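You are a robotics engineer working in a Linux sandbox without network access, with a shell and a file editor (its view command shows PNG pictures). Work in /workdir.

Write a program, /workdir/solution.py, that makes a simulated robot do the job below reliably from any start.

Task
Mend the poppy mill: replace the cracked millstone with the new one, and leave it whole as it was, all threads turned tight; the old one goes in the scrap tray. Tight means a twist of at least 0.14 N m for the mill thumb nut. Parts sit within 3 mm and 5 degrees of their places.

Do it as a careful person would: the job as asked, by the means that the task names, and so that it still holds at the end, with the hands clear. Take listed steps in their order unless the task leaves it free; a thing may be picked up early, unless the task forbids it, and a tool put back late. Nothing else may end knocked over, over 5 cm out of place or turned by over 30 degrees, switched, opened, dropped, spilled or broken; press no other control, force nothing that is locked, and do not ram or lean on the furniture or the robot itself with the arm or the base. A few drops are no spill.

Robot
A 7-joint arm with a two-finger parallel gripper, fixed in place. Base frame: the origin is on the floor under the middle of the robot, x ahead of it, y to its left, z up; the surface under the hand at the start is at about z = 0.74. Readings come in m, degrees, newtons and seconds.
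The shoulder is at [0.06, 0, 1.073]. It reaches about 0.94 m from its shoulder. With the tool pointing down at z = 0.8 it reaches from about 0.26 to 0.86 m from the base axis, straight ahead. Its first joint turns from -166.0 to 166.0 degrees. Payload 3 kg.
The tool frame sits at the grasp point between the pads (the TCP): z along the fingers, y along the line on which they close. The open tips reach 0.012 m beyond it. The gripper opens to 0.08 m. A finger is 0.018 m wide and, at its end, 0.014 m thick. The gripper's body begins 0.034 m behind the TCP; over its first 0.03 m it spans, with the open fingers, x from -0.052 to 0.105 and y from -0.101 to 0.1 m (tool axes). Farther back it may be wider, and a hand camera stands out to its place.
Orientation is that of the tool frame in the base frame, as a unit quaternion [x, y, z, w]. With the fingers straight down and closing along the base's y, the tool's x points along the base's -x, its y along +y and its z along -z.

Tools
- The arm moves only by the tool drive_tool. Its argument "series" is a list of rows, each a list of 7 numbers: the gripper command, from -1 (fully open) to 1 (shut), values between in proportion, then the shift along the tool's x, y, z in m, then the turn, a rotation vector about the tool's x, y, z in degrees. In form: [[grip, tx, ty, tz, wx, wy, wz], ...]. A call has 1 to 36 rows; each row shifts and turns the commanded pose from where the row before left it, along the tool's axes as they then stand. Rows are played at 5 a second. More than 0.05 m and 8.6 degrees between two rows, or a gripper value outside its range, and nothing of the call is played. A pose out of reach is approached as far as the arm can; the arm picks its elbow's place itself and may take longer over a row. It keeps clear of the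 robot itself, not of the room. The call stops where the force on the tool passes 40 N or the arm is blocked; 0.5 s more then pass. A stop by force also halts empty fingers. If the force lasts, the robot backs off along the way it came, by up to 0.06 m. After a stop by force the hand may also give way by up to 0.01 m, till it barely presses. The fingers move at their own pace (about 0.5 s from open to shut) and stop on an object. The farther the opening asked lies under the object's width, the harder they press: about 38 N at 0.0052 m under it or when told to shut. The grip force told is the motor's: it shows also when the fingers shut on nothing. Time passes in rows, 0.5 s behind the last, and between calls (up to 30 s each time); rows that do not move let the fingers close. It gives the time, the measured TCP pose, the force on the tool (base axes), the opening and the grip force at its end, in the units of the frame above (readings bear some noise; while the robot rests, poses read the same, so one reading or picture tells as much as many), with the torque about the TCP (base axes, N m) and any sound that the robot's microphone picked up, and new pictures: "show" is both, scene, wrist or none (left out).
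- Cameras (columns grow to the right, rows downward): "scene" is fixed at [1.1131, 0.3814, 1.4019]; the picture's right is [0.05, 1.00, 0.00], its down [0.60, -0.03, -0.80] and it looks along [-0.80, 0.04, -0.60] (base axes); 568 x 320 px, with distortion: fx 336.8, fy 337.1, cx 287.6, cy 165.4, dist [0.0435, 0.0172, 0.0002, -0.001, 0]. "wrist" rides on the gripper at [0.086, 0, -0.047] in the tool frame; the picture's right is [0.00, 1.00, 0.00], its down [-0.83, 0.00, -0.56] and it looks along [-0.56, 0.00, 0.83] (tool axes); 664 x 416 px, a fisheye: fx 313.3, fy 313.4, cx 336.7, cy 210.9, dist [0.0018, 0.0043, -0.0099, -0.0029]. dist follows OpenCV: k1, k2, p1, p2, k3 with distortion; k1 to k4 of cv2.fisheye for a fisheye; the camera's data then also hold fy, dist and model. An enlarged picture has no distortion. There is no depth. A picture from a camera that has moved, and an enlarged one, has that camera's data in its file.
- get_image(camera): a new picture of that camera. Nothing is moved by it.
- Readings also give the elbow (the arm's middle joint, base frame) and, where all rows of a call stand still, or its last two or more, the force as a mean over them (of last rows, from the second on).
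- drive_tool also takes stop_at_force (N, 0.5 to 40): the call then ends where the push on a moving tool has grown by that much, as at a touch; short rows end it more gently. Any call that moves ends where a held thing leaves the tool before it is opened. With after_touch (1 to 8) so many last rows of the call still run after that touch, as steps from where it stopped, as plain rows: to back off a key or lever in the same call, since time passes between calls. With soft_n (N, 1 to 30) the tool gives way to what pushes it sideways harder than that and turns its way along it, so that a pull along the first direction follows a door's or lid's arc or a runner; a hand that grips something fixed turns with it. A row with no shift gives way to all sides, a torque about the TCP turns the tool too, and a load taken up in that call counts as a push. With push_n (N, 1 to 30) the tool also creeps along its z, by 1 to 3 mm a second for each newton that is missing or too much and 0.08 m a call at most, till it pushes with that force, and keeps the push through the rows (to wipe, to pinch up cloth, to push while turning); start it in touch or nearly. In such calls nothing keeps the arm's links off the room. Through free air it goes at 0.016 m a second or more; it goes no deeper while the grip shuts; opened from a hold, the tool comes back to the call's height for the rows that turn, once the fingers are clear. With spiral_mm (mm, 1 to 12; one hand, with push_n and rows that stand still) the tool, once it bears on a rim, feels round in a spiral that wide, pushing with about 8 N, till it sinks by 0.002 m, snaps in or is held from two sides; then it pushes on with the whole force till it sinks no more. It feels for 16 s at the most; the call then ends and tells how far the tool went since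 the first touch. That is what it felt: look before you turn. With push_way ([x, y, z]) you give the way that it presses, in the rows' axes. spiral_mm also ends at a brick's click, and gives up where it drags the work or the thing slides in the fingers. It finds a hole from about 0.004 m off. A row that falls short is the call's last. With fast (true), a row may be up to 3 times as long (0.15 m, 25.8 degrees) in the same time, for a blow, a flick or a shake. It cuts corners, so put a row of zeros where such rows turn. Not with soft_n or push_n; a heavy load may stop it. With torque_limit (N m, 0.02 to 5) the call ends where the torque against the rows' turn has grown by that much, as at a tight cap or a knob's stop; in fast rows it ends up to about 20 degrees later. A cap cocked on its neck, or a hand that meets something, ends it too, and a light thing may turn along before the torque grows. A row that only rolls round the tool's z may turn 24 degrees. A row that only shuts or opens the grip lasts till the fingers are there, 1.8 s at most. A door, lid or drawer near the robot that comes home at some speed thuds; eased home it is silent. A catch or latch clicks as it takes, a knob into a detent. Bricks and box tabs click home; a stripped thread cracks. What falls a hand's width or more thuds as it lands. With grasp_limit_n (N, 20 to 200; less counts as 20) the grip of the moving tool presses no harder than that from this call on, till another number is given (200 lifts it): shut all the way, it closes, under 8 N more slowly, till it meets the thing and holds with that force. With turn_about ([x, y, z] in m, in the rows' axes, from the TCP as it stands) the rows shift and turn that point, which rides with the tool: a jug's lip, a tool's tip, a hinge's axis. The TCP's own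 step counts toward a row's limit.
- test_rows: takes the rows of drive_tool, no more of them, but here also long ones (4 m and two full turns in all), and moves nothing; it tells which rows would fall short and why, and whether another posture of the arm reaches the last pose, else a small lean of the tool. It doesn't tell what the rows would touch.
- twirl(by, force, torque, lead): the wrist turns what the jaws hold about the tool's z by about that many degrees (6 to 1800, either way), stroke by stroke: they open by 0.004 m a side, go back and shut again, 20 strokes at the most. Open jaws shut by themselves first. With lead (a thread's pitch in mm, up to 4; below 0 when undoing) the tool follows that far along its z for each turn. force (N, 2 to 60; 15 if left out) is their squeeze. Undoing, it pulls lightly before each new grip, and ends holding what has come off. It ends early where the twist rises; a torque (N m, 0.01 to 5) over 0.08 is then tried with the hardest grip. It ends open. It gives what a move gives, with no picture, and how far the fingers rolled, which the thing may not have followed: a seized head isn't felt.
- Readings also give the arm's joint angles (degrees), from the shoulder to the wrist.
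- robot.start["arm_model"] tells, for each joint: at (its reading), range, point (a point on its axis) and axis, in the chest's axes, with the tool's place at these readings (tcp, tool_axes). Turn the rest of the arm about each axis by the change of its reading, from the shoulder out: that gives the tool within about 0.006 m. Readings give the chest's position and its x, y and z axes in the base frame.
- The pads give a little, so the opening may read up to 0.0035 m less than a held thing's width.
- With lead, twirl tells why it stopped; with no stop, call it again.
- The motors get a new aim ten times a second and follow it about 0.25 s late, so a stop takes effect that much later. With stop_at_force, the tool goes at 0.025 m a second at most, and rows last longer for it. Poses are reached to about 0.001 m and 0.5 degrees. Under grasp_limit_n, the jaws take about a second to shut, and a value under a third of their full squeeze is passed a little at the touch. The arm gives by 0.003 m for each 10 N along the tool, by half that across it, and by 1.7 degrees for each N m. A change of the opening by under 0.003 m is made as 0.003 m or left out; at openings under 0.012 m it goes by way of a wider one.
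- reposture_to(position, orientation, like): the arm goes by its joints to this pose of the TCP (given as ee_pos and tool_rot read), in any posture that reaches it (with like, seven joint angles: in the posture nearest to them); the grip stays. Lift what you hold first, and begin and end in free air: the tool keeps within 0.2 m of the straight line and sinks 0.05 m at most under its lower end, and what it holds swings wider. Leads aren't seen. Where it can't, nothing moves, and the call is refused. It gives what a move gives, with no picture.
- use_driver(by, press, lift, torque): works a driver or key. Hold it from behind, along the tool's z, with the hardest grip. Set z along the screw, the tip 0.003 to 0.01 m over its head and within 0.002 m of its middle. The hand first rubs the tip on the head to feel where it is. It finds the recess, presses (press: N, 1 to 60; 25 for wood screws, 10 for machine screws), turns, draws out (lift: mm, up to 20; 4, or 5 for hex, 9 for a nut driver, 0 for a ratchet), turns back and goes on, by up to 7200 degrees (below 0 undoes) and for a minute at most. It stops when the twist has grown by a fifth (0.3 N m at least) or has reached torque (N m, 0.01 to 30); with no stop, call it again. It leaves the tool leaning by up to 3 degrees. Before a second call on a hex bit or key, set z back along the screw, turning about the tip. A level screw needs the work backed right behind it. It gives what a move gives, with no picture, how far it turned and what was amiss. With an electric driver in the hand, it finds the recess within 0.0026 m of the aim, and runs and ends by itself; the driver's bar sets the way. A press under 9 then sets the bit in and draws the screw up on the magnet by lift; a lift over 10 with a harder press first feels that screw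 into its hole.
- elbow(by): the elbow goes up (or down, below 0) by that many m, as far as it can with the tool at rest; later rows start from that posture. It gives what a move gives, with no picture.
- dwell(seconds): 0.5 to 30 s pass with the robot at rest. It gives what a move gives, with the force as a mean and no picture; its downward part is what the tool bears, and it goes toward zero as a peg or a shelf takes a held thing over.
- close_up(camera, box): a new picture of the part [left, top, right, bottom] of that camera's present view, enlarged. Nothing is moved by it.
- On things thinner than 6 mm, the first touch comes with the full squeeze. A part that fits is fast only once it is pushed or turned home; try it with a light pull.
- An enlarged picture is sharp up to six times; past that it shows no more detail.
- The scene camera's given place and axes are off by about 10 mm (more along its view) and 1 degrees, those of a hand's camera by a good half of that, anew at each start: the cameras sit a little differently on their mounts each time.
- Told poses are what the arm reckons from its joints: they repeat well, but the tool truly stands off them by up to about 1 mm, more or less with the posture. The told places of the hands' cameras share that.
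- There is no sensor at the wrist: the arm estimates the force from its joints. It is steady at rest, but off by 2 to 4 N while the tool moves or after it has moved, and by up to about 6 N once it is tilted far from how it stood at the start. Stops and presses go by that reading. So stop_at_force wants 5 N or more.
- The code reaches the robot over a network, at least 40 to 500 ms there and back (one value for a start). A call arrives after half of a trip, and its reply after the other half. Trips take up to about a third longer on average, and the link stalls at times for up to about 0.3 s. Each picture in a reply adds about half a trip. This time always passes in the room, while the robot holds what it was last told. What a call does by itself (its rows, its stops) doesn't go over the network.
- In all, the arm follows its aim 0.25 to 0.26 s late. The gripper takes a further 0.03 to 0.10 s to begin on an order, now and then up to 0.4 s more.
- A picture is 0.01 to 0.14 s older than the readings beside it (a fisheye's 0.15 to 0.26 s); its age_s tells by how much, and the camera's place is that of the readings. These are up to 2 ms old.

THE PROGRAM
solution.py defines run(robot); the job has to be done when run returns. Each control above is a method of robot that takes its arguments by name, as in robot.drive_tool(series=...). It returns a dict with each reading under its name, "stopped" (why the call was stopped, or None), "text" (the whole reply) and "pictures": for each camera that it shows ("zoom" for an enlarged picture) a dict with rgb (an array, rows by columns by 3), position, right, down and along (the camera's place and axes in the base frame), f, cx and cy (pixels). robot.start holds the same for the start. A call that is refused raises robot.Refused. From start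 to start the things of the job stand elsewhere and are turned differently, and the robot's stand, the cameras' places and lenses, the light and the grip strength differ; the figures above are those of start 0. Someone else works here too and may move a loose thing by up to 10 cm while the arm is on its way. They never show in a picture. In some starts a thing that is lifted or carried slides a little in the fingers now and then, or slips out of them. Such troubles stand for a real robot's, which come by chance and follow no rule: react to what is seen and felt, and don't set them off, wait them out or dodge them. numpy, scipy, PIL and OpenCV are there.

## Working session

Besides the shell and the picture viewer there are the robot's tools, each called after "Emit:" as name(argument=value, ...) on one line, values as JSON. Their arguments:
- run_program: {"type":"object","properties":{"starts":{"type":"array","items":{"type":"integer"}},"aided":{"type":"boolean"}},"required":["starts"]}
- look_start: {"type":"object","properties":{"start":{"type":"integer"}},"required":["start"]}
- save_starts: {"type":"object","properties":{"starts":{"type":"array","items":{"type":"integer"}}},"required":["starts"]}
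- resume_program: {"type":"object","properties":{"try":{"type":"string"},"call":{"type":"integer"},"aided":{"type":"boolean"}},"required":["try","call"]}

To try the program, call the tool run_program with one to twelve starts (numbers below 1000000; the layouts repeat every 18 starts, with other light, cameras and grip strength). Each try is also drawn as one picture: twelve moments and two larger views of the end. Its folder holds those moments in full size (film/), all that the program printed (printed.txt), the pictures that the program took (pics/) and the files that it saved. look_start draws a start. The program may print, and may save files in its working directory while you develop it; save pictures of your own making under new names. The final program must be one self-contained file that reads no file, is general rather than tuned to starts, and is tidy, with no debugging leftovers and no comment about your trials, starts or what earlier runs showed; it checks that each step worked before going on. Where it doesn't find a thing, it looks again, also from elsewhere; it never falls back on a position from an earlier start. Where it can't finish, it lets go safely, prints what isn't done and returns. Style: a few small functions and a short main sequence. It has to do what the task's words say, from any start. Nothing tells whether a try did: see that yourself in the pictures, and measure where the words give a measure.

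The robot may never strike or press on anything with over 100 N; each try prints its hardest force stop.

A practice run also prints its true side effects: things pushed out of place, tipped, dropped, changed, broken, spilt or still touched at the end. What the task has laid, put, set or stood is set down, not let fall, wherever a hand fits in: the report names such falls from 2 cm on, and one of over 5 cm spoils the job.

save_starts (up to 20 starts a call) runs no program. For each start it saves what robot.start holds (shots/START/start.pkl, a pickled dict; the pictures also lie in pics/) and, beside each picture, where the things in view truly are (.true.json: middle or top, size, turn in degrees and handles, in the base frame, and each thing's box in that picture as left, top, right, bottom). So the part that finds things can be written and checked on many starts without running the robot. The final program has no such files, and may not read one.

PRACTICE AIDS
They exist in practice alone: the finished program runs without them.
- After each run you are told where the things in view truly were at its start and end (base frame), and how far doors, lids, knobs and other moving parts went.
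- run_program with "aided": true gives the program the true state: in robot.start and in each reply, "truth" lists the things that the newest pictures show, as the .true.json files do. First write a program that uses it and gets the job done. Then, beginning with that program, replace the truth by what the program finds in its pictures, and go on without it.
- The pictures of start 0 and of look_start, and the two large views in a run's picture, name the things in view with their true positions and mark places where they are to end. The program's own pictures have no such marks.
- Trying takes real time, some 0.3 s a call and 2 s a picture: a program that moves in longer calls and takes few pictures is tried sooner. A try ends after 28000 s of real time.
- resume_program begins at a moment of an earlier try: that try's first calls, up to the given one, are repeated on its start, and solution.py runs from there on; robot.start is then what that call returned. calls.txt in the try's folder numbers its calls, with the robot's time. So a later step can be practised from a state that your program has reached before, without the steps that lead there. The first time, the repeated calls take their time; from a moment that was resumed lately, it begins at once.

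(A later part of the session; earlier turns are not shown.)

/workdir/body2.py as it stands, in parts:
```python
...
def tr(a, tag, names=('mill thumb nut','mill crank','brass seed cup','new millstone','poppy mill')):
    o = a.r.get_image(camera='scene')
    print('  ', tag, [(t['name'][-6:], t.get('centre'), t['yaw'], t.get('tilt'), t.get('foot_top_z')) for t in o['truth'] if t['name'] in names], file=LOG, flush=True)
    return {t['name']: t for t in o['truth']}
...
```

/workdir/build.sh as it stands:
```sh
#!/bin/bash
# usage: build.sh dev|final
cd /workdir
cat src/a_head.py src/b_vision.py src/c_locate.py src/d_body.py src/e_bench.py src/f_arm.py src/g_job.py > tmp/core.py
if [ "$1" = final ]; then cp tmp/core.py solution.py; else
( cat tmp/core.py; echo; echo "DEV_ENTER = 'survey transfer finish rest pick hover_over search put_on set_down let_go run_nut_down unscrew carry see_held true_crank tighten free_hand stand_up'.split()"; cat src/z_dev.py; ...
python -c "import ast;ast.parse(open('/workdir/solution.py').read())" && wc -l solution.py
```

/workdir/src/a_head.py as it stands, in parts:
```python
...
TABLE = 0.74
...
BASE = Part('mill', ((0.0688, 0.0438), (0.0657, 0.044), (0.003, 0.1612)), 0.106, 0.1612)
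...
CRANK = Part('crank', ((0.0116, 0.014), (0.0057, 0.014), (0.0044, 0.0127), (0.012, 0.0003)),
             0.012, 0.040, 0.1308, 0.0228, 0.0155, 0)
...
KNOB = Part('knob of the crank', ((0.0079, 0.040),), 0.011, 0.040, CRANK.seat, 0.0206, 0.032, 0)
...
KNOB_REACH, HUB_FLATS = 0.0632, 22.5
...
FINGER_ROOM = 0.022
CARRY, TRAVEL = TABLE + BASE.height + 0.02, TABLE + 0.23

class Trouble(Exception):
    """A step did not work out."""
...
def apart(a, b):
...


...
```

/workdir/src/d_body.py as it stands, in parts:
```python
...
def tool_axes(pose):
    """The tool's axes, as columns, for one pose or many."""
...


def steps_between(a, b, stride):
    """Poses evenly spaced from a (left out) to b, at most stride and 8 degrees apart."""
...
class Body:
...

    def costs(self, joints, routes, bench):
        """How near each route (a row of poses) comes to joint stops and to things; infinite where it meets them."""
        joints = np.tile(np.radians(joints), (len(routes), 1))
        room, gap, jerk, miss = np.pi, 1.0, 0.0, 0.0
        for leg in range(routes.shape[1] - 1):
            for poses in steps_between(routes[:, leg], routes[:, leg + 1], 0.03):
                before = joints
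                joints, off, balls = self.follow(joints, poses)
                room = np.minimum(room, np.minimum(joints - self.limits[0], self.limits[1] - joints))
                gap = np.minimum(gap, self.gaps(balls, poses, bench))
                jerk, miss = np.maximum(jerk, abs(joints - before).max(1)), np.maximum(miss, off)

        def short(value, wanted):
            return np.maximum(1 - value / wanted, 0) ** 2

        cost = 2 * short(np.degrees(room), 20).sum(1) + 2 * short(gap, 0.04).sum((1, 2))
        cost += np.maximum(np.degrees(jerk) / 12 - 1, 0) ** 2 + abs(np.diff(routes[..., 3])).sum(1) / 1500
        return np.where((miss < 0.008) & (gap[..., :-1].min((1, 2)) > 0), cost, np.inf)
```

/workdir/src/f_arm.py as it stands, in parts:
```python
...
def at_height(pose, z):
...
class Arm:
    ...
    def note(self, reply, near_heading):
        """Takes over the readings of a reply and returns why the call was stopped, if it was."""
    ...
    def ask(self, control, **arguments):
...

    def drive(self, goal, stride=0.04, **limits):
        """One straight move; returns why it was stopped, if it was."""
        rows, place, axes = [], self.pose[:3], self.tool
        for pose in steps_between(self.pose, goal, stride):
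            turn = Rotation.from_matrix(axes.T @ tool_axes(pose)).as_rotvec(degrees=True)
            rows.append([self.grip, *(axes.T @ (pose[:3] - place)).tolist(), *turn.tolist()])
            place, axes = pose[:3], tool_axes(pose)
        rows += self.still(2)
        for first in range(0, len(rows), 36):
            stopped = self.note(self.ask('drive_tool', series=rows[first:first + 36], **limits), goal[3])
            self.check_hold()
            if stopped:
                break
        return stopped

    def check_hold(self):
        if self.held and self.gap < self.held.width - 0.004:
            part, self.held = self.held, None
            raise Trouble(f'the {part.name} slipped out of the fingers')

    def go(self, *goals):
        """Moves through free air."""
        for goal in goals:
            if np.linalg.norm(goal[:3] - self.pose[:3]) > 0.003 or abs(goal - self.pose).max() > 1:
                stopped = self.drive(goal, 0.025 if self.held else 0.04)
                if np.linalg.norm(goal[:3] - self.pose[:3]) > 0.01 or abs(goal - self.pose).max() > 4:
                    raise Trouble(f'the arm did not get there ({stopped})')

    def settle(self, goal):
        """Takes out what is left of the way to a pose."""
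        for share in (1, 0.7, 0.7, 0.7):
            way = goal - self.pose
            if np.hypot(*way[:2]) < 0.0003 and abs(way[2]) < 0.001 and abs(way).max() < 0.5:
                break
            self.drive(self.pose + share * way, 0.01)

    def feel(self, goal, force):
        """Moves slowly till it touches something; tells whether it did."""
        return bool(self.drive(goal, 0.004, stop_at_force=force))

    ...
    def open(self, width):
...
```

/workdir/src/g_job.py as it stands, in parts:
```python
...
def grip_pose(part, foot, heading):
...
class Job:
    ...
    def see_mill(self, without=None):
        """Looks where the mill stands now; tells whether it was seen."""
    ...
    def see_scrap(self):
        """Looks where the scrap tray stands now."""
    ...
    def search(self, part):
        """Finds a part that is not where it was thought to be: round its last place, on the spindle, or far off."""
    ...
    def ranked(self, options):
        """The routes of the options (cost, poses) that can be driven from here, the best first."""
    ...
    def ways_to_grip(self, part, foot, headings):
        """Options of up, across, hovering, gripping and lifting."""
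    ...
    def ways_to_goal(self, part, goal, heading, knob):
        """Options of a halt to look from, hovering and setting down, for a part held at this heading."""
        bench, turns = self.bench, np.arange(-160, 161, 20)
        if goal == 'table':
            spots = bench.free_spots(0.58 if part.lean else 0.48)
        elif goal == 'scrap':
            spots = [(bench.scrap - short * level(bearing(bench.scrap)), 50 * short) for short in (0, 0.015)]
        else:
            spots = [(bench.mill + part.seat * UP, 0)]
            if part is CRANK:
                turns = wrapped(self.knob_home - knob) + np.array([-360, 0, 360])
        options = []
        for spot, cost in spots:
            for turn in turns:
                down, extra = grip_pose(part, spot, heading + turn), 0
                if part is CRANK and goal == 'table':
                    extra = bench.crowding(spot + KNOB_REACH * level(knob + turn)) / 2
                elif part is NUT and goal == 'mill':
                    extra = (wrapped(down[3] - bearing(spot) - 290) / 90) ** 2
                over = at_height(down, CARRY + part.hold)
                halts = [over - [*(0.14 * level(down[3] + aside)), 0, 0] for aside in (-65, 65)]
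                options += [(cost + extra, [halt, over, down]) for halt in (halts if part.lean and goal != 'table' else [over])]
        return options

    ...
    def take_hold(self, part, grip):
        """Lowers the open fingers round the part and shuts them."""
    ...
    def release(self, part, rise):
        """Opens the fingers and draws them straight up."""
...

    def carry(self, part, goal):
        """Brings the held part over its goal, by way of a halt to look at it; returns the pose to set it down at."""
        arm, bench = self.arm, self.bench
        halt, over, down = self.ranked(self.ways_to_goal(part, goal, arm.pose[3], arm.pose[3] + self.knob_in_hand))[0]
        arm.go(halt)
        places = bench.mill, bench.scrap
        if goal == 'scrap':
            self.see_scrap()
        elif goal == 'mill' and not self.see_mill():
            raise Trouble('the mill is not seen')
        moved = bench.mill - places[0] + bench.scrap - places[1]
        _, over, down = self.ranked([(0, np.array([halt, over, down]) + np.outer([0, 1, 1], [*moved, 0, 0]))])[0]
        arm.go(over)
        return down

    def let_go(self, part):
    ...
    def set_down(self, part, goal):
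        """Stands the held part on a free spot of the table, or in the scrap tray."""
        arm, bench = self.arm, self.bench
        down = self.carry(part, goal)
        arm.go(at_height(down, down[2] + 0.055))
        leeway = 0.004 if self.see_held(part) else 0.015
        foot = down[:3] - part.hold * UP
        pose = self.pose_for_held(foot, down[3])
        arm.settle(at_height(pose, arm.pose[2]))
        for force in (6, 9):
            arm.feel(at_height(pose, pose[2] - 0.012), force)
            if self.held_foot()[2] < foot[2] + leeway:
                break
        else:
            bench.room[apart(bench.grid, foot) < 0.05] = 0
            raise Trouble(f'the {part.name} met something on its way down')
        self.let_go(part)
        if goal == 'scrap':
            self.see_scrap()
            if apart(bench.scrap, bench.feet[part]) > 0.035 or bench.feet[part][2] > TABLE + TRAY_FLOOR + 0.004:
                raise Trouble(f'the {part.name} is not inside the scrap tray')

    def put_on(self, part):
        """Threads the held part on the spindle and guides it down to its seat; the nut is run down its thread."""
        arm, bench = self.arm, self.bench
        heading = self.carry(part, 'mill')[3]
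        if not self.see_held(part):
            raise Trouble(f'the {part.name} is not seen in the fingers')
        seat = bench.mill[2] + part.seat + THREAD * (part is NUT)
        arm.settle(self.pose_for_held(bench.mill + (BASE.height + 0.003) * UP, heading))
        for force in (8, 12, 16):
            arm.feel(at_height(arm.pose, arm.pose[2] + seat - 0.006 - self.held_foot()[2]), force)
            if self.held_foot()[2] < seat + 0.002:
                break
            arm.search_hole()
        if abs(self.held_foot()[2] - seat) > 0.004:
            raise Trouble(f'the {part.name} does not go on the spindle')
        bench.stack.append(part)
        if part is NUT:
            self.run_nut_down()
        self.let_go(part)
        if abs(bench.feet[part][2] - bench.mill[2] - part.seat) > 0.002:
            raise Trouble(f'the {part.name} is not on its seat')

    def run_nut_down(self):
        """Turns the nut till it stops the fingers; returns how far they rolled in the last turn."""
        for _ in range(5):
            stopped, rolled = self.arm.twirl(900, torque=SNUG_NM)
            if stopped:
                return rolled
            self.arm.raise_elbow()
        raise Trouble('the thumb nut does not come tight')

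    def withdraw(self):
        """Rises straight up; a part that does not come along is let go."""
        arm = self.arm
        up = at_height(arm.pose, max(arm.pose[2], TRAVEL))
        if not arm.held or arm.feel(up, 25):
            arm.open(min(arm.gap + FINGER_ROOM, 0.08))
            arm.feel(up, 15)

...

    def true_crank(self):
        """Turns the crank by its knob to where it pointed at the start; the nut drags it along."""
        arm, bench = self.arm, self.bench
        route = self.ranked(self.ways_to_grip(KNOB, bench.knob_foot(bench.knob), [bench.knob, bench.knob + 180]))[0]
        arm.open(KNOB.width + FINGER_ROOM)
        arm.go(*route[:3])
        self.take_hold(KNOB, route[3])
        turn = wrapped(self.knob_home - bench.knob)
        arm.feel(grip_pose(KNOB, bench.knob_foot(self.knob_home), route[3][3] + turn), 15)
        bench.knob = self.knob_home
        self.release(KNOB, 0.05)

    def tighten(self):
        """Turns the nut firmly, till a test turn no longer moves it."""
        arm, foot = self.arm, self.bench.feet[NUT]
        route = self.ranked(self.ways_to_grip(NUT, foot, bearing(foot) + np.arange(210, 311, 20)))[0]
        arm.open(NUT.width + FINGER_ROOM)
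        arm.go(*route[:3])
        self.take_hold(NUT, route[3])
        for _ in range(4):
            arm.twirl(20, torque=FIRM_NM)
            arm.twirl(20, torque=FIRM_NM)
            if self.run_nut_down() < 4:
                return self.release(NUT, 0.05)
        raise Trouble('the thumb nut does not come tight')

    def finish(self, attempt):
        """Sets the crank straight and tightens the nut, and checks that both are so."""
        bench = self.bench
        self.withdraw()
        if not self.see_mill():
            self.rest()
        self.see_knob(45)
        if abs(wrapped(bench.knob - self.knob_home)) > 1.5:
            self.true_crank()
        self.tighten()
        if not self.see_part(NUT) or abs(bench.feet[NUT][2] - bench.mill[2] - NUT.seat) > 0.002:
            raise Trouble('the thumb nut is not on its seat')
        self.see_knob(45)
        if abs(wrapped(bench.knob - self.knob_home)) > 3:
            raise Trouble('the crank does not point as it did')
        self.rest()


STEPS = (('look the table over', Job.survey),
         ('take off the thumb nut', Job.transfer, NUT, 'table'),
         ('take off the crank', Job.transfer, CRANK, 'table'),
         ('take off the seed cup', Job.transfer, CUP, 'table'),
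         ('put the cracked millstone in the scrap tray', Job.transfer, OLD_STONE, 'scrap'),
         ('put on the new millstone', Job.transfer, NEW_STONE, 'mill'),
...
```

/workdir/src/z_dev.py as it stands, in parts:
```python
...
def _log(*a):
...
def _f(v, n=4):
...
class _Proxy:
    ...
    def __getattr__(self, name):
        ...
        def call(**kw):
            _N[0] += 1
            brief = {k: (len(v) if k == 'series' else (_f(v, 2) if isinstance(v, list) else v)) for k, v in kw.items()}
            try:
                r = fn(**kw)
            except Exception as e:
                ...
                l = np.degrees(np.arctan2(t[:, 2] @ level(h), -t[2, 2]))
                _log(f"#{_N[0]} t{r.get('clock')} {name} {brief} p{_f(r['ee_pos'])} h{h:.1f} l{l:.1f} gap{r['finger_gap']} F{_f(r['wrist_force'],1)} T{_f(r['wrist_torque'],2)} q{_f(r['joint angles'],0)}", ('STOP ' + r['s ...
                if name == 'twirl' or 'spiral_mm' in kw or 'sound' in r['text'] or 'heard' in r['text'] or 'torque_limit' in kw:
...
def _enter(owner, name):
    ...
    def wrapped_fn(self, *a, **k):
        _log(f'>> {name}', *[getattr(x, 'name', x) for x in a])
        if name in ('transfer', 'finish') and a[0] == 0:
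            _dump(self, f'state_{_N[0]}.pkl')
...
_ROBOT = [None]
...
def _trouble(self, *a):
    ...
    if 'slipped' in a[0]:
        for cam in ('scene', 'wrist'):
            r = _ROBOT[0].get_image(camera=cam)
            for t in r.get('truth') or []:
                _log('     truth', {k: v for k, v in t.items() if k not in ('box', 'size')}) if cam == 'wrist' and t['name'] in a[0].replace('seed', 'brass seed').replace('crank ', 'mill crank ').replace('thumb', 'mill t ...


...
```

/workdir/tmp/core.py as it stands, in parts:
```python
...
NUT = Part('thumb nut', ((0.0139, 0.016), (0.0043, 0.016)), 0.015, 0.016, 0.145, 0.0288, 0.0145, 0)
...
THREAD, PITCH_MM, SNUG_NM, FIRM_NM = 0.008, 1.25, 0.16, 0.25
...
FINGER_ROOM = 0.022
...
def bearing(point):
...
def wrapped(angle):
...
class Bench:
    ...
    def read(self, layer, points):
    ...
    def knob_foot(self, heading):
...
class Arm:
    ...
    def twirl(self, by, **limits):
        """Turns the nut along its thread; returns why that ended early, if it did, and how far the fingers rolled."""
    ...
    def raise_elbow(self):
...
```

```bash
cd /workdir
python - <<'E'
def sub(path, old, new, count=1):
    s=open(path).read()
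    assert s.count(old)>=1, (path, old)
    open(path,'w').write(s.replace(old,new,count))
sub('src/a_head.py','CARRY, TRAVEL = TABLE + BASE.height + 0.02, TABLE + 0.23','''# Heights: of a carried part's foot over the loose things and over the spindle, and of the empty hand.
LOW, HIGH, TRAVEL = TABLE + 0.055, TABLE + BASE.height + 0.015, TABLE + 0.23''')
s=open('src/g_job.py').read().replace('CARRY','HIGH'); open('src/g_job.py','w').write(s)
sub('src/d_body.py','''    def costs(self, joints''','''    def lowest(self, poses, part, bench):
        """The least heights of the tool that keep the hand and the part in it clear of the things on the table."""
        hand, posts = np.array(self.HAND), bench.posts()[1:]
        offsets = np.concatenate([hand[:, :3] @ tool_axes(poses).transpose(0, 2, 1), np.zeros((len(poses), 1, 3))], 1)
        reach = np.append(hand[:, 3], KNOB_REACH + KNOB.radius if part is CRANK else part.radius)
        depth = np.append(hand[:, 3], part.hold) - offsets[..., 2]
        aside = apart((poses[:, None, :3] + offsets)[:, :, None], posts) - posts[:, 2] - reach[:, None]
        return (posts[:, 3] + 0.015 + depth[..., None] - 2 * np.maximum(aside - 0.025, 0)).max((1, 2))

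    def costs(self, joints''')
sub('src/d_body.py',"abs(np.diff(routes[..., 3])).sum(1) / 1500\n","abs(np.diff(routes[..., 3])).sum(1) / 1500\n        cost += 2 * apart(routes[:, 1:], routes[:, :-1]).sum(1)\n")
s=open('src/f_arm.py').read()
a=s.index('    def drive(self'); b=s.index('    def check_hold')
s=s[:a]+'''    def drive(self, goals, stride, **limits):
        """One move through these poses; returns why it was stopped, if it was."""
        poses = [pose for a, b in zip([self.pose, *goals], goals) for pose in steps_between(a, b, stride)]
        rows, place, axes = [], self.pose[:3], self.tool
        for pose in poses + [poses[-1]] * 2:
            turn = Rotation.from_matrix(axes.T @ tool_axes(pose)).as_rotvec(degrees=True)
            rows.append([self.grip, *(axes.T @ (pose[:3] - place)).tolist(), *turn.tolist()])
            place, axes = pose[:3], tool_axes(pose)
        for first in range(0, len(rows), 36):
            reply = self.ask('drive_tool', series=rows[first:first + 36], **limits)
            stopped = self.note(reply, poses[first:first + 36][-1:][0][3] if first < len(poses) else poses[-1][3])
            self.check_hold()
            if stopped:
                break
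        return stopped

'''+s[b:]
s=s.replace("""        poses = [pose for a, b in zip([self.pose, *goals], goals) for pose in steps_between(a, b, stride)]
        rows, place, axes = [], self.pose[:3], self.tool
        for pose in poses + [poses[-1]] * 2:
""","""        poses = [pose for a, b in zip([self.pose, *goals], goals) for pose in steps_between(a, b, stride)]
        poses, rows, place, axes = poses + poses[-1:] * 2, [], self.pose[:3], self.tool
        for pose in poses:
""").replace("poses[first:first + 36][-1:][0][3] if first < len(poses) else poses[-1][3])","poses[first:first + 36][len(rows[first:first + 36]) // 2][3])")
s=s.replace("""            reply = self.ask('drive_tool', series=rows[first:first + 36], **limits)
            stopped = self.note(reply, poses[first:first + 36][len(rows[first:first + 36]) // 2][3])
""","""            reply = self.ask('drive_tool', series=rows[first:first + 36], **limits)
            stopped = self.note(reply, np.mean(poses[first:first + 36], 0)[3])
""")
a=s.index('    def go(self'); b=s.index('    def settle')
s=s[:a]+'''    def sweep(self, poses):
        """Moves through free air, without a halt."""
        stopped = self.drive(poses, 0.03 if self.held else 0.04)
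        if np.linalg.norm(poses[-1][:3] - self.pose[:3]) > 0.01 or abs(poses[-1] - self.pose).max() > 4:
            raise Trouble(f'the arm did not get there ({stopped})')

    def go(self, *goals):
        """Moves through free air, with a halt at each pose."""
        for goal in goals:
            if np.linalg.norm(goal[:3] - self.pose[:3]) > 0.003 or abs(goal - self.pose).max() > 1:
                self.sweep([goal])

'''+s[b:]
s=s.replace("self.drive(self.pose + share * way, 0.01)","self.drive([self.pose + share * way], 0.01)").replace("self.drive(goal, 0.004, stop_at_force=force)","self.drive([goal], 0.004, stop_at_force=force)")
open('src/f_arm.py','w').write(s)

sub('src/g_job.py','''            if arm.feel(at_height(arm.pose, HIGH + part.hold), 20):
                raise Trouble(f'the {part.name} sticks on the spindle')
        arm.go(at_height(arm.pose, HIGH + part.hold))
''','''            if arm.feel(at_height(arm.pose, HIGH + part.hold), 20):
                raise Trouble(f'the {part.name} sticks on the spindle')
        else:
            arm.go(at_height(arm.pose, LOW + part.hold))
''')
sub('src/g_job.py','''    def carry(self, part, goal):''','''    def skim(self, part, goal):
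        """Carries the part to over a place, as low as is safe, so that it would not fall far."""
        arm = self.arm
        poses = np.array(steps_between(arm.pose, at_height(goal, arm.pose[2]), 0.025))
        lowest, options = arm.body.lowest(poses, part, self.bench), []
        for floor in np.linspace(LOW, HIGH, 4):
            poses[:, 2] = np.maximum(lowest, floor + part.hold)
            options.append((30 * (floor - LOW), poses.copy()))
        arm.sweep(self.ranked(options)[0])

    def carry(self, part, goal):''')
sub('src/g_job.py','''        arm.go(halt)
        places = bench.mill, bench.scrap
        if goal == 'scrap':
            self.see_scrap()
        elif goal == 'mill' and not self.see_mill():
            raise Trouble('the mill is not seen')
        moved = bench.mill - places[0] + bench.scrap - places[1]
        _, over, down = self.ranked([(0, np.array([halt, over, down]) + np.outer([0, 1, 1], [*moved, 0, 0]))])[0]
        arm.go(over)
        return down
''','''        self.skim(part, halt)
        places = bench.mill, bench.scrap
        if goal == 'scrap':
            self.see_scrap()
        elif goal == 'mill' and not self.see_mill():
            raise Trouble('the mill is not seen')
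        down[:3] += bench.mill - places[0] + bench.scrap - places[1]
        if apart(down, arm.pose) > 0.005:
            self.skim(part, down)
        return down
''')
sub('src/g_job.py',"halt, over, down = self.ranked(self.ways_to_goal(part, goal, arm.pose[3], arm.pose[3] + self.knob_in_hand))[0]",
"""options = self.ways_to_goal(part, goal, arm.pose[3], arm.pose[3] + self.knob_in_hand)
        _, halt, _, down = self.ranked([(cost, [at_height(arm.pose, HIGH + part.hold), *poses]) for cost, poses in options])[0]""")
sub('src/g_job.py',"for aside in (-65, 65)]","for aside in (-55, 55)]")
sub('src/g_job.py',"arm.go(at_height(down, down[2] + 0.055))","arm.go(at_height(down, LOW + part.hold))")
sub('src/g_job.py',"hover = HIGH + part.hold if foot[2] > TABLE + 0.03 else foot[2] + part.hold + 0.06","hover = (HIGH if foot[2] > TABLE + 0.03 else LOW) + part.hold + 0.005")
sub('src/g_job.py',"self.release(part, HIGH + part.hold - arm.pose[2] if part in bench.stack else 0.06)","self.release(part, (HIGH if part in bench.stack else LOW) + part.hold + 0.005 - arm.pose[2])")
E
sed -i 's/free_hand stand_up/free_hand stand_up skim/' build.sh; ./build.sh dev; sed -n '/def drive/,/def settle/p' src/f_arm.py; python tmp/v.py 014_start13 250 290 n | cut -c1-210
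```

```text
1226 solution.py
    def drive(self, goals, stride, **limits):
        """One move through these poses; returns why it was stopped, if it was."""
        poses = [pose for a, b in zip([self.pose, *goals], goals) for pose in steps_between(a, b, stride)]
        poses, rows, place, axes = poses + poses[-1:] * 2, [], self.pose[:3], self.tool
        for pose in poses:
            turn = Rotation.from_matrix(axes.T @ tool_axes(pose)).as_rotvec(degrees=True)
            rows.append([self.grip, *(axes.T @ (pose[:3] - place)).tolist(), *turn.tolist()])
            place, axes = pose[:3], tool_axes(pose)
        for first in range(0, len(rows), 36):
            reply = self.ask('drive_tool', series=rows[first:first + 36], **limits)
            stopped = self.note(reply, np.mean(poses[first:first + 36], 0)[3])
            self.check_hold()
            if stopped:
                break
        return stopped

    def check_hold(self):
        if self.held and self.gap < self.held.width - 0.004:
            part, self.held = self.held, None
            raise Trouble(f'the {part.name} slipped out of the fingers')

    def sweep(self, poses):
        """Moves through free air, without a halt."""
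        stopped = self.drive(poses, 0.03 if self.held else 0.04)
        if np.linalg.norm(poses[-1][:3] - self.pose[:3]) > 0.01 or abs(poses[-1] - self.pose).max() > 4:
            raise Trouble(f'the arm did not get there ({stopped})')

    def go(self, *goals):
        """Moves through free air, with a halt at each pose."""
        for goal in goals:
            if np.linalg.norm(goal[:3] - self.pose[:3]) > 0.003 or abs(goal - self.pose).max() > 1:
                self.sweep([goal])

    def settle(self, goal):
  -- crank_heading 344.95718493772745
>> true_crank
#251 t787.2 d2 p[0.2888,0.4935,0.969] h-88.5 l1.1 gap0.0428 F[1,-0.5,1.1]
#252 t790.2 d12 p[0.3503,0.4767,0.9706] h-15.1 l0.1 gap0.0428 F[-0.9,-0.4,1.5]
#253 t791.5 d3 p[0.3499,0.4775,0.9528] h-15.1 l-0.3 gap0.0428 F[-0.8,-0.6,0.4]
#254 t795.1 d15,sf10 p[0.35,0.4779,0.9022] h-15.1 l0.2 gap0.0428 F[-1.3,-0.3,0.8]
#255 t796.3 d3 p[0.35,0.4779,0.9023] h-15.1 l0.2 gap0.0428 F[-1.3,-0.3,0.8]
#256 t797.5 d3 p[0.3501,0.4771,0.902] h-15.1 l-0.3 gap0.0428 F[-0.8,-0.7,0]
#257 t798.8 d2 p[0.3501,0.477,0.9021] h-15.1 l-0.3 gap0.0206 F[-0.9,-1,0.1]
#258 t800.2 d4,sf15 p[0.3511,0.4823,0.9023] h-10.0 l0.2 gap0.0206 F[-1.2,-0.5,0.8]
#259 t801.4 d2 p[0.3511,0.4823,0.9023] h-10.0 l0.2 gap0.0428 F[-1.8,-0.6,0.8]
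#260 t805.0 d15,sf15 p[0.3508,0.4825,0.9517] h-10.0 l0.0 gap0.0428 F[-0.6,-1.2,-0.8]
>> tighten
#261 t806.3 d2 p[0.3508,0.4825,0.9516] h-10.0 l0.0 gap0.0508 F[-0.6,-1.2,-0.8]
#262 t807.5 d3 p[0.3507,0.4823,0.9702] h-10.0 l0.2 gap0.0508 F[-0.8,0,0.7]
#263 t809.3 d6 p[0.2899,0.4941,0.9702] h14.8 l-0.1 gap0.0508 F[-0.5,-0.8,-0.5]
#264 t810.5 d3 p[0.2878,0.4938,0.9353] h15.3 l-0.1 gap0.0508 F[-0.5,0.2,0.9]
#265 t811.7 d3 p[0.2892,0.493,0.9354] h15.3 l0.2 gap0.0508 F[0.2,-0.3,-0.7]
#266 t812.9 d3 p[0.2891,0.493,0.9353] h15.3 l-0.1 gap0.0508 F[-0.1,-0.9,-0.1]
#267 t814.1 d3 p[0.2894,0.494,0.9351] h14.8 l-0.1 gap0.0508 F[-0.6,-0.9,0]
#268 t815.4 d3 p[0.289,0.4941,0.9351] h15.2 l0.1 gap0.0508 F[-1.6,-2.8,2.8]
#269 t818.2 d11,sf10 p[0.2883,0.4945,0.9003] h15.1 l0.4 gap0.0508 F[-0.5,-0.8,0.9]
#270 t819.4 d3 p[0.2894,0.4935,0.8987] h15.1 l-0.3 gap0.0508 F[-0.9,-0.4,-0.7]
#271 t820.6 d3 p[0.2894,0.4935,0.8987] h15.1 l-0.3 gap0.0508 F[-0.9,-0.3,-0.8]
#272 t821.9 d3 p[0.2882,0.4938,0.899] h15.2 l0.1 gap0.0508 F[-1.8,-0.1,-0.2]
#273 t823.1 d3 p[0.2893,0.4935,0.8988] h15.2 l0.1 gap0.0508 F[-1.1,-0.4,1.1]
#274 t824.3 d2 p[0.2891,0.4938,0.8999] h15.1 l0.4 gap0.0296 F[-1.5,0.3,2.4]
#275 t836.5 twirl {by: 20,force: 20,lead: 1.25,torque: 0.25 p[0.289,0.4939,0.8998] h-4.1 l0.0 gap0.0458 F[-1,-0.6,1.2] STOP the twist at the wrist rose to the torque asked for
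   TEXT mean force: [-1.09,-0.63,1.14] | finger_force: 0.1 | fingers rolled: 2.0 | strokes: 2 | stopped: the twist at the wrist rose to the torque asked for
#276 t848.3 twirl {by: 20,force: 20,lead: 1.25,torque: 0.25 p[0.2888,0.4939,0.8999] h-7.6 l0.1 gap0.0448 F[-1.3,-2.2,0.5] STOP the twist at the wrist rose to the torque asked for
   TEXT mean force: [-1.34,-2.14,0.52] | finger_force: 0.0 | fingers rolled: 1.0 | strokes: 2 | stopped: the twist at the wrist rose to the torque asked for
>> run_nut_down
#277 t859.7 twirl {by: 900,force: 20,lead: 1.25,torque: 0.16 p[0.2889,0.4939,0.9] h-7.1 l0.1 gap0.0448 F[0.2,-0.1,1.9] STOP the twist at the wrist rose to the torque asked for
   TEXT mean force: [0.2,-0.06,1.91] | finger_force: 0.0 | fingers rolled: 0.0 | strokes: 2 | stopped: the twist at the wrist rose to the torque asked for
#278 t860.7 d2 p[0.289,0.4939,0.9] h-7.1 l0.1 gap0.0508 F[0.2,-0.1,1.9]
#279 t864.3 d15,sf15 p[0.2893,0.494,0.949] h-7.1 l0.1 gap0.0508 F[-1.6,0.1,1]
  L280 n10 r0.0688 -> [0.2893,0.4937,0.7398] ax[-0.0,0.1] share 0.61
  L281 n2 r0.0139 -> [0.2896,0.4936,0.8851] ax[0.2,0.1] share 0.96
  -- crank_heading 348.38236816802976
>> rest
#283 t866.8 d3 p[0.2892,0.4941,0.97] h-7.1 l0.1 gap0.0508 F[-1.8,-1,-0.3]
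#284 t868.2 d4 p[0.289,0.4934,1.02] h-7.1 l0.1 gap0.0508 F[-1.1,0.2,0.8]
#285 t869.2 elbow {by: 0.2 p[0.289,0.4934,1.0199] h-7.1 l0.1 gap0.0508 F[-1.1,0.2,0.7]
END
```

```bash
cd /workdir && sed -i 's/if np.hypot(\*way\[:2\]) < 0.0003/if np.hypot(*way[:2]) < 0.0005/' src/f_arm.py && ./build.sh dev
```

```text
1226 solution.py
```

Emit:
run_program(starts=[12,14,15], aided=true)

```text
start 12: the program ran to its end; ended at 903 s after 274 calls; force stops 0; side effects: none; picture: runs/015_start12/film.png
truly, at the start (base frame, m): poppy mill middle [0.333, 0.692, 0.82], turned 1.0 degrees; new millstone middle [0.141, 0.567, 0.765], turned -16.0 degrees; brass seed cup middle [0.333, 0.692, 0.853], turned 1.0 degrees; mill crank middle [0.363, 0.704, 0.889], turned 21.0 degrees; mill thumb nut middle [0.333, 0.692, 0.893], turned 1.0 degrees; cracked millstone middle [0.333, 0.692, 0.815], turned 1.0 degrees; scrap top [0.605, 0.659, 0.744], turned 9.0 degrees; small wooden tray middle [0.141, 0.567, 0.746], turned -16.0 degrees
truly, at the end (base frame, m): poppy mill middle [0.333, 0.692, 0.82], turned 1.0 degrees; new millstone middle [0.332, 0.692, 0.815], turned -96.0 degrees; brass seed cup middle [0.332, 0.692, 0.853], turned -19.0 degrees; mill crank middle [0.362, 0.704, 0.889], turned 22.0 degrees; mill thumb nut middle [0.333, 0.692, 0.893], turned -11.0 degrees; cracked millstone middle [0.61, 0.661, 0.765], turned -58.0 degrees; scrap top [0.605, 0.659, 0.744], turned 9.0 degrees; small wooden tray middle [0.141, 0.566, 0.746], turned -16.0 degrees; poppy mill leaflet middle [0.279, 0.92, 0.873], turned 12.0 degrees; scrap tray middle [0.605, 0.659, 0.751], turned 9.0 degrees
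Trouble: the crank does not point as it did.
The mill is mended.

start 14: the program ran to its end; ended at 794 s after 244 calls; force stops 0; side effects: none; picture: runs/015_start14/film.png
truly, at the start (base frame, m): poppy mill middle [0.374, 0.557, 0.82], turned -12.0 degrees; new millstone middle [0.059, 0.469, 0.765], turned 23.0 degrees; brass seed cup middle [0.374, 0.557, 0.853], turned -12.0 degrees; mill crank middle [0.406, 0.562, 0.889], turned 8.0 degrees; mill thumb nut middle [0.374, 0.557, 0.893], turned -12.0 degrees; cracked millstone middle [0.374, 0.557, 0.815], turned -12.0 degrees; scrap top [0.635, 0.472, 0.744], turned -27.0 degrees; scrap tray middle [0.635, 0.472, 0.751], turned -27.0 degrees
truly, at the end (base frame, m): poppy mill middle [0.374, 0.557, 0.82], turned -12.0 degrees; new millstone middle [0.375, 0.557, 0.815], turned 4.0 degrees; brass seed cup middle [0.374, 0.558, 0.853], turned 8.0 degrees; mill crank middle [0.406, 0.561, 0.889], turned 6.0 degrees; mill thumb nut middle [0.374, 0.557, 0.893], turned 156.0 degrees; cracked millstone middle [0.643, 0.47, 0.765], turned 8.0 degrees; scrap top [0.635, 0.472, 0.744], turned -27.0 degrees; poppy mill leaflet middle [0.387, 0.855, 0.873], turned -8.0 degrees; scrap tray middle [0.635, 0.472, 0.751], turned -27.0 degrees; small wooden tray middle [0.059, 0.469, 0.746], turned 23.0 degrees
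The mill is mended.

start 15: the program ran to its end; ended at 797 s after 245 calls; force stops 0; side effects: none; picture: runs/015_start15/film.png
truly, at the start (base frame, m): poppy mill middle [0.387, 0.553, 0.82], turned 18.0 degrees; new millstone middle [0.115, 0.549, 0.765], turned -16.0 degrees; brass seed cup middle [0.387, 0.553, 0.853], turned 18.0 degrees; mill crank middle [0.413, 0.573, 0.889], turned 38.0 degrees; mill thumb nut middle [0.387, 0.553, 0.893], turned 18.0 degrees; cracked millstone middle [0.387, 0.553, 0.815], turned 18.0 degrees; scrap top [0.6, 0.449, 0.744], turned -13.0 degrees; small wooden tray middle [0.115, 0.549, 0.746], turned -16.0 degrees
truly, at the end (base frame, m): poppy mill middle [0.387, 0.553, 0.82], turned 18.0 degrees; new millstone middle [0.387, 0.553, 0.815], turned -77.0 degrees; brass seed cup middle [0.387, 0.553, 0.853], turned -42.0 degrees; mill crank middle [0.413, 0.572, 0.889], turned 37.0 degrees; mill thumb nut middle [0.387, 0.553, 0.893], turned 114.0 degrees; cracked millstone middle [0.607, 0.45, 0.765], turned -62.0 degrees; scrap top [0.6, 0.449, 0.744], turned -13.0 degrees; scrap tray middle [0.6, 0.449, 0.751], turned -13.0 degrees; small wooden tray middle [0.116, 0.55, 0.746], turned -16.0 degrees; poppy mill leaflet middle [0.338, 0.873, 0.873], turned -7.0 degrees
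The mill is mended.
```

```bash
cd /workdir && cat > tmp/mill.sh <<'E'
#!/bin/bash
# mill sightings (mm off the calibrated place) with the stage they were made in; spirals; in-hand results
for r in "$@"; do python - "$r" <<'P'
import sys,re,numpy as np
r=sys.argv[1]; out=[]; stage=''; cal=None
for l in open(f'/workdir/runs/{r}/log.txt'):
    if l.startswith('>> '):
        w=l.split()
        if w[1] in('transfer','finish'): out.append('\n  '+' '.join(w[2:])[:22]+':')
        stage=w[1]
    if '-- calibrate' in l: cal=np.array(eval(re.findall(r'\[[^\]]*\]',l)[0]))
    m=re.search(r'locate n\d+ r(\S+) near(\[[^\]]*\]) reach\S+ -> (\[[^\]]*\]) ax(\[[^\]]*\]) share (\S+)',l)
    if m and cal is not None:
        f=np.array(eval(m.group(3))); 
        if m.group(1)=='0.0688': out.append(f"{'H' if stage=='skim' else 'm'}({(f-cal)[0]*1e3:.1f},{(f-cal)[1]*1e3:.1f}|{m.group(5)[1:]})")
        elif stage=='see_held': d=(f-np.array(eval(m.group(2))))*1e3; out.append(f"h({d[0]:.1f},{d[1]:.1f},{d[2]:.1f},{np.hypot(*eval(m.group(4))):.0f}d|{m.group(5)[1:]})")
        else: out.append('p'+m.group(5)[1:])
    if 'spiral_mm' in l: out.append('SPIRAL')
    if 'crank_heading' in l: out.append('k%.1f'%float(l.split()[2]))
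    if 'TROUBLE' in l: out.append('!!')
print(r,' '.join(out))
P
done
E
chmod +x tmp/mill.sh; tmp/mill.sh 015_start12 015_start14 015_start15; python tmp/v.py 015_start12 140 160 n | cut -c1-150
```

```text
015_start12 k21.5 
  0 thumb nut table: m(0.0,-0.2|.69) p.89 h(0.2,-0.5,0.4,1d|.96) p.00 
  0 crank table: m(-0.2,0.1|.70) p.75 k21.9 h(-0.6,0.3,-0.5,9d|.79) p.86 k81.9 
  0 seed cup table: m(-0.5,0.4|.77) p.98 h(0.8,-1.0,0.2,1d|.98) p.98 
  0 cracked millstone sc: m(-0.3,0.5|.96) p.96 h(-0.5,-0.5,-0.7,0d|.74) p.84 
  0 new millstone mill: p.90 H(-1.2,-0.1|.78) h(-0.5,-0.8,-0.3,0d|.68) m(0.2,0.7|.96) p.00 
  0 seed cup mill: p.99 H(-0.4,-1.1|.79) h(0.7,0.1,0.0,0d|.96) m(-0.9,0.3|.76) p.99 
  0 crank mill: p.79 k82.2 H(-0.3,-0.1|.86) h(0.6,0.2,0.0,2d|.69) m(-0.2,-0.2|.74) p.72 k23.4 
  0 thumb nut mill: p.99 H(0.0,0.3|.68) h(0.4,0.6,-0.6,0d|.97) m(0.2,0.0|.63) p.93 
  0: m(0.1,0.0|.76) k15.7 m(-0.1,0.2|.60) p.97 k18.4 !! 
  1: m(0.0,-0.1|.74) k18.2 m(0.2,-0.1|.63) p.93 k21.4
015_start14 k8.5 
  0 thumb nut table: m(-0.2,-0.1|.73) p.92 h(0.6,-0.2,-3.3,1d|.92) p.97 
  0 crank table: m(-0.2,0.1|.78) p.63 k8.8 h(0.2,0.5,-1.4,5d|.77) p.85 k108.9 
  0 seed cup table: m(0.3,-0.1|.79) p.98 h(-0.1,0.4,0.3,0d|.87) p.00 
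  0 cracked millstone sc: m(0.5,0.1|.96) p.95 h(-0.6,0.1,0.5,0d|.68) p.89 
  0 new millstone mill: p.89 H(-0.5,0.3|.77) h(-0.1,0.7,-0.9,0d|.69) m(0.2,-0.1|.98) p.00 
  0 seed cup mill: p.00 H(-0.5,0.6|.83) h(-0.1,0.4,-0.4,0d|.90) m(0.4,0.8|.73) p.98 
  0 crank mill: p.87 k109.0 H(-0.2,0.2|.86) h(0.2,-0.1,0.3,0d|.80) m(-0.3,0.0|.75) p.62 k7.9 
  0 thumb nut mill: p.89 H(-0.1,0.1|.68) h(0.0,0.1,-1.1,0d|.86) m(-0.3,-0.3|.70) p.93 
  0: m(-0.3,0.1|.80) k3.4 m(0.0,0.2|.59) p.88 k6.4
015_start15 k38.4 
  0 thumb nut table: m(0.2,-0.1|.69) p.90 h(0.1,-0.1,-2.0,1d|.96) p.97 
  0 crank table: m(0.0,0.0|.70) p.76 k38.7 h(0.2,-0.1,-0.2,5d|.84) p.83 k118.6 
  0 seed cup table: m(0.5,0.4|.78) p.92 h(0.1,0.4,-0.8,0d|.93) p.99 
  0 cracked millstone sc: m(0.9,0.3|.91) p.89 h(0.1,0.3,-2.1,0d|.66) p.88 
  0 new millstone mill: p.92 H(-0.8,0.0|.73) h(0.2,0.3,0.1,0d|.69) SPIRAL m(0.6,-0.1|.93) p.00 
  0 seed cup mill: p.98 H(-0.4,-0.7|.76) h(-0.4,-0.1,-0.3,0d|.90) m(0.9,0.2|.76) p.96 
  0 crank mill: p.80 k118.6 H(-0.1,0.2|.84) h(0.0,0.0,-0.1,1d|.82) m(-0.1,0.2|.71) p.77 k38.2 
  0 thumb nut mill: p.96 H(0.8,0.5|.67) h(0.6,0.1,-0.7,1d|.97) m(0.4,-0.2|.70) p.92 
  0: m(0.4,0.3|.82) k34.9 m(0.4,0.0|.60) p.89 k36.5
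#140 t446.0 d4 p[0.3319,0.6933,0.9439] h88.1 l49.8 gap0.0417 F[-0.6,-2.3,-0.6]
#141 t453.0 d32,sf8 p[0.3323,0.6929,0.8322] h88.1 l50.0 gap0.0417 F[-0.7,-2.1,1.7] TOUCH
>> let_go new millstone
#142 t454.4 d2 p[0.3323,0.6929,0.8323] h88.1 l50.0 gap0.0637 F[-0.7,-2.1,3.2]
#143 t462.0 d34,sf15 p[0.3323,0.6919,0.9615] h88.1 l50.1 gap0.0637 F[-1.1,-1,1.3]
  L144 n3 r0.0688 -> [0.3328,0.6934,0.7396] ax[0.0,-0.1] share 0.96
  L145 n2 r0.0439 -> [0.3323,0.693,0.7935] ax[0.2,-0.2] share 1.00
>> transfer 0 seed cup mill
>> pick seed cup mill
>> rest
#146 t464.6 d3 p[0.3324,0.6918,0.9699] h88.1 l50.0 gap0.0637 F[-0.2,-2.1,1.9]
#147 t468.2 d14 p[0.2803,0.5587,1.0201] h168.1 l0.1 gap0.0637 F[1.4,-0.7,0.4]
>> hover_over seed cup mill
#148 t470.1 d2 p[0.2803,0.5588,1.02] h168.1 l0.1 gap0.0747 F[1.4,-0.8,0.4]
#149 t472.7 d9 p[0.4178,0.5086,0.97] h168.2 l49.8 gap0.0747 F[1.8,-1.3,1.2]
#150 t474.7 d6 p[0.4182,0.5083,0.8289] h167.8 l50.1 gap0.0747 F[1.5,-2.5,1.1]
  L151 n5 r0.0268 -> [0.418,0.5084,0.7399] ax[0.0,-0.0] share 0.99
#152 t479.5 d17,sf10 p[0.4183,0.5078,0.7683] h167.8 l50.1 gap0.0747 F[1.2,-2.3,2.5]
#153 t481.0 d3 p[0.4176,0.5085,0.7683] h168.3 l50.1 gap0.0747 F[2,-1.5,1.6]
#154 t482.5 d2 p[0.4176,0.5085,0.7683] h168.3 l50.1 gap0.0532 F[2.2,-1.8,1.7]
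#155 t484.1 d4 p[0.4172,0.509,0.8246] h168.3 l50.1 gap0.0532 F[1.9,-1.4,-2.1]
>> put_on seed cup
>> carry seed cup mill
>> skim seed cup [ 3.88192641e-01  5.64799692e-01  9.45200000e-01 -5.51709262e+02
  5.00000000e+01]
#156 t485.9 d5 p[0.3886,0.5648,0.8237] h168.3 l49.6 gap0.0532 F[0.2,-1.7,-0.8]
  L157 n6 r0.0688 -> [0.3322,0.6916,0.7393] ax[-0.0,-0.0] share 0.79
>> skim seed cup [ 3.32185547e-01  6.91588817e-01  8.64929845e-01 -5.51709262e+02
  5.00000000e+01]
#158 t489.5 d11 p[0.3331,0.6916,0.9453] h168.3 l50.3 gap0.0532 F[1.9,-1.2,-0.2]
>> see_held seed cup
  L159 n5 r0.0268 -> [0.3338,0.6917,0.9163] ax[0.1,0.1] share 0.96
#160 t492.3 d4 p[0.3315,0.6914,0.9325] h168.3 l50.3 gap0.0532 F[0.5,-1.8,-0.2]
```

```bash
cd /workdir && python - <<'E'
def sub(path, old, new, count=1):
    s=open(path).read()
    assert s.count(old)>=1, (path, old)
    open(path,'w').write(s.replace(old,new,count))
s=open('src/g_job.py').read()
a=s.index('    def run_nut_down'); b=s.index('    def withdraw')
s=s[:a]+'''    def tighten(self):
        """Runs the nut down and turns it firmly, till a test turn no longer moves it."""
        arm, firm = self.arm, False
        for _ in range(8):
            stopped, rolled = arm.twirl(900, torque=SNUG_NM)
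            if firm and stopped and rolled < 4:
                return
            firm = bool(stopped)
            for _ in range(2 * firm):
                arm.twirl(20, torque=FIRM_NM)
            arm.raise_elbow()
        raise Trouble('the thumb nut does not come tight')

'''+s[b:]
a=s.index('    def true_crank'); b=s.index('    def finish')
s=s[:a]+'''    def grip_on_mill(self, part, foot, headings):
        route = self.ranked(self.ways_to_grip(part, foot, headings))[0]
        self.arm.open(part.width + FINGER_ROOM)
        self.arm.go(*route[:3])
        self.take_hold(part, route[3])

    def true_crank(self):
        """Turns the crank by its knob to where it pointed at the start, for the nut drags it along."""
        arm, bench = self.arm, self.bench
        self.grip_on_mill(KNOB, bench.knob_foot(bench.knob), [bench.knob, bench.knob + 180])
        turn = wrapped(self.knob_home - bench.knob)
        arm.feel(grip_pose(KNOB, bench.knob_foot(self.knob_home), arm.pose[3] + turn), 15)
        bench.knob = self.knob_home
        self.release(KNOB, 0.05)

'''+s[b:]
s=s.replace("            self.run_nut_down()\n","            self.tighten()\n")
s=s.replace("""            self.true_crank()
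        self.tighten()
""","""            self.true_crank()
        self.grip_on_mill(NUT, bench.feet[NUT], bearing(bench.mill) + np.arange(210, 311, 20))
        self.tighten()
        self.release(NUT, 0.05)
""")
s=s.replace("the nut is run down its thread.","the nut is screwed on.")
open('src/g_job.py','w').write(s)
s=open('src/z_dev.py').read()
s=s.replace("if name in ('transfer', 'finish') and a[0] == 0:","if name in ('transfer', 'finish') and a[0] <= 1:")
s=s.replace("_log(f'>> {name}', *[getattr(x, 'name', x) for x in a])","_log(f'>> {name}', *[_f(x, 3) if isinstance(x, np.ndarray) else getattr(x, 'name', x) for x in a])")
s=s.replace("        for cam in ('scene', 'wrist'):","        _ROBOT[0].dwell(seconds=2)\n        for cam in ('scene', 'wrist'):")
s=s.replace("if cam == 'wrist' and t['name'] in","if t['name'] in")
s=s.replace(" gap{r['finger_gap']} F"," gap{r['finger_gap']} G{r['finger_force']} F")
open('src/z_dev.py','w').write(s)
E
sed -i 's/ run_nut_down//' build.sh; ./build.sh dev
cat > tmp/slips.sh <<'E'
#!/bin/bash
# each trouble with the last move before it and the truth after it
for r in "$@"; do awk -v r=$(basename $r) '/^#.* p\[/ && !/dwell/{last=$0} /^>> (transfer|finish|survey)/{t=$0} /TROUBLE|RAISED|Error/{split(last,w," "); match(last,/p\[[^]]*\]/); print r, w[1], substr(t,4), substr(last,RSTART,RLENGTH), substr($0,14)} /truth/{if($0!=pt)print; pt=$0}' /workdir/runs/$(basename $r)/log.txt | sed "s/'//g" | cut -c1-200; done
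E
chmod +x tmp/slips.sh; tmp/slips.sh runs/014*
```

```text
1222 solution.py
014_start12 #99 transfer 0 seed cup table p[0.3328, 0.6939, 0.9514] (the seed cup slipped out of the fingers,)
     truth {name: brass seed cup, centre: [0.333, 0.693, 0.853], yaw: -1.0, tilt: 0, foot_top_z: [0.836, 0.87]}
014_start12 #206 transfer 0 seed cup mill p[0.3637, 0.5559, 0.95] (the seed cup slipped out of the fingers,)
     truth {name: brass seed cup, centre: [0.22, 0.309, 0.138], yaw: 58.0, tilt: 35, foot_top_z: [0.103, 0.174]}
014_start12 #238 transfer 1 seed cup mill p[0.2782, 0.5595, 1.2187] (the seed cup is not found,)
014_start12 #275 transfer 2 seed cup mill p[0.2795, 0.5598, 1.2196] (the seed cup is not found,)
014_start12 #313 transfer 3 seed cup mill p[0.2795, 0.5586, 1.2207] (the seed cup is not found,)
014_start12 #350 transfer 4 seed cup mill p[0.2796, 0.5601, 1.2195] (the seed cup is not found,)
```

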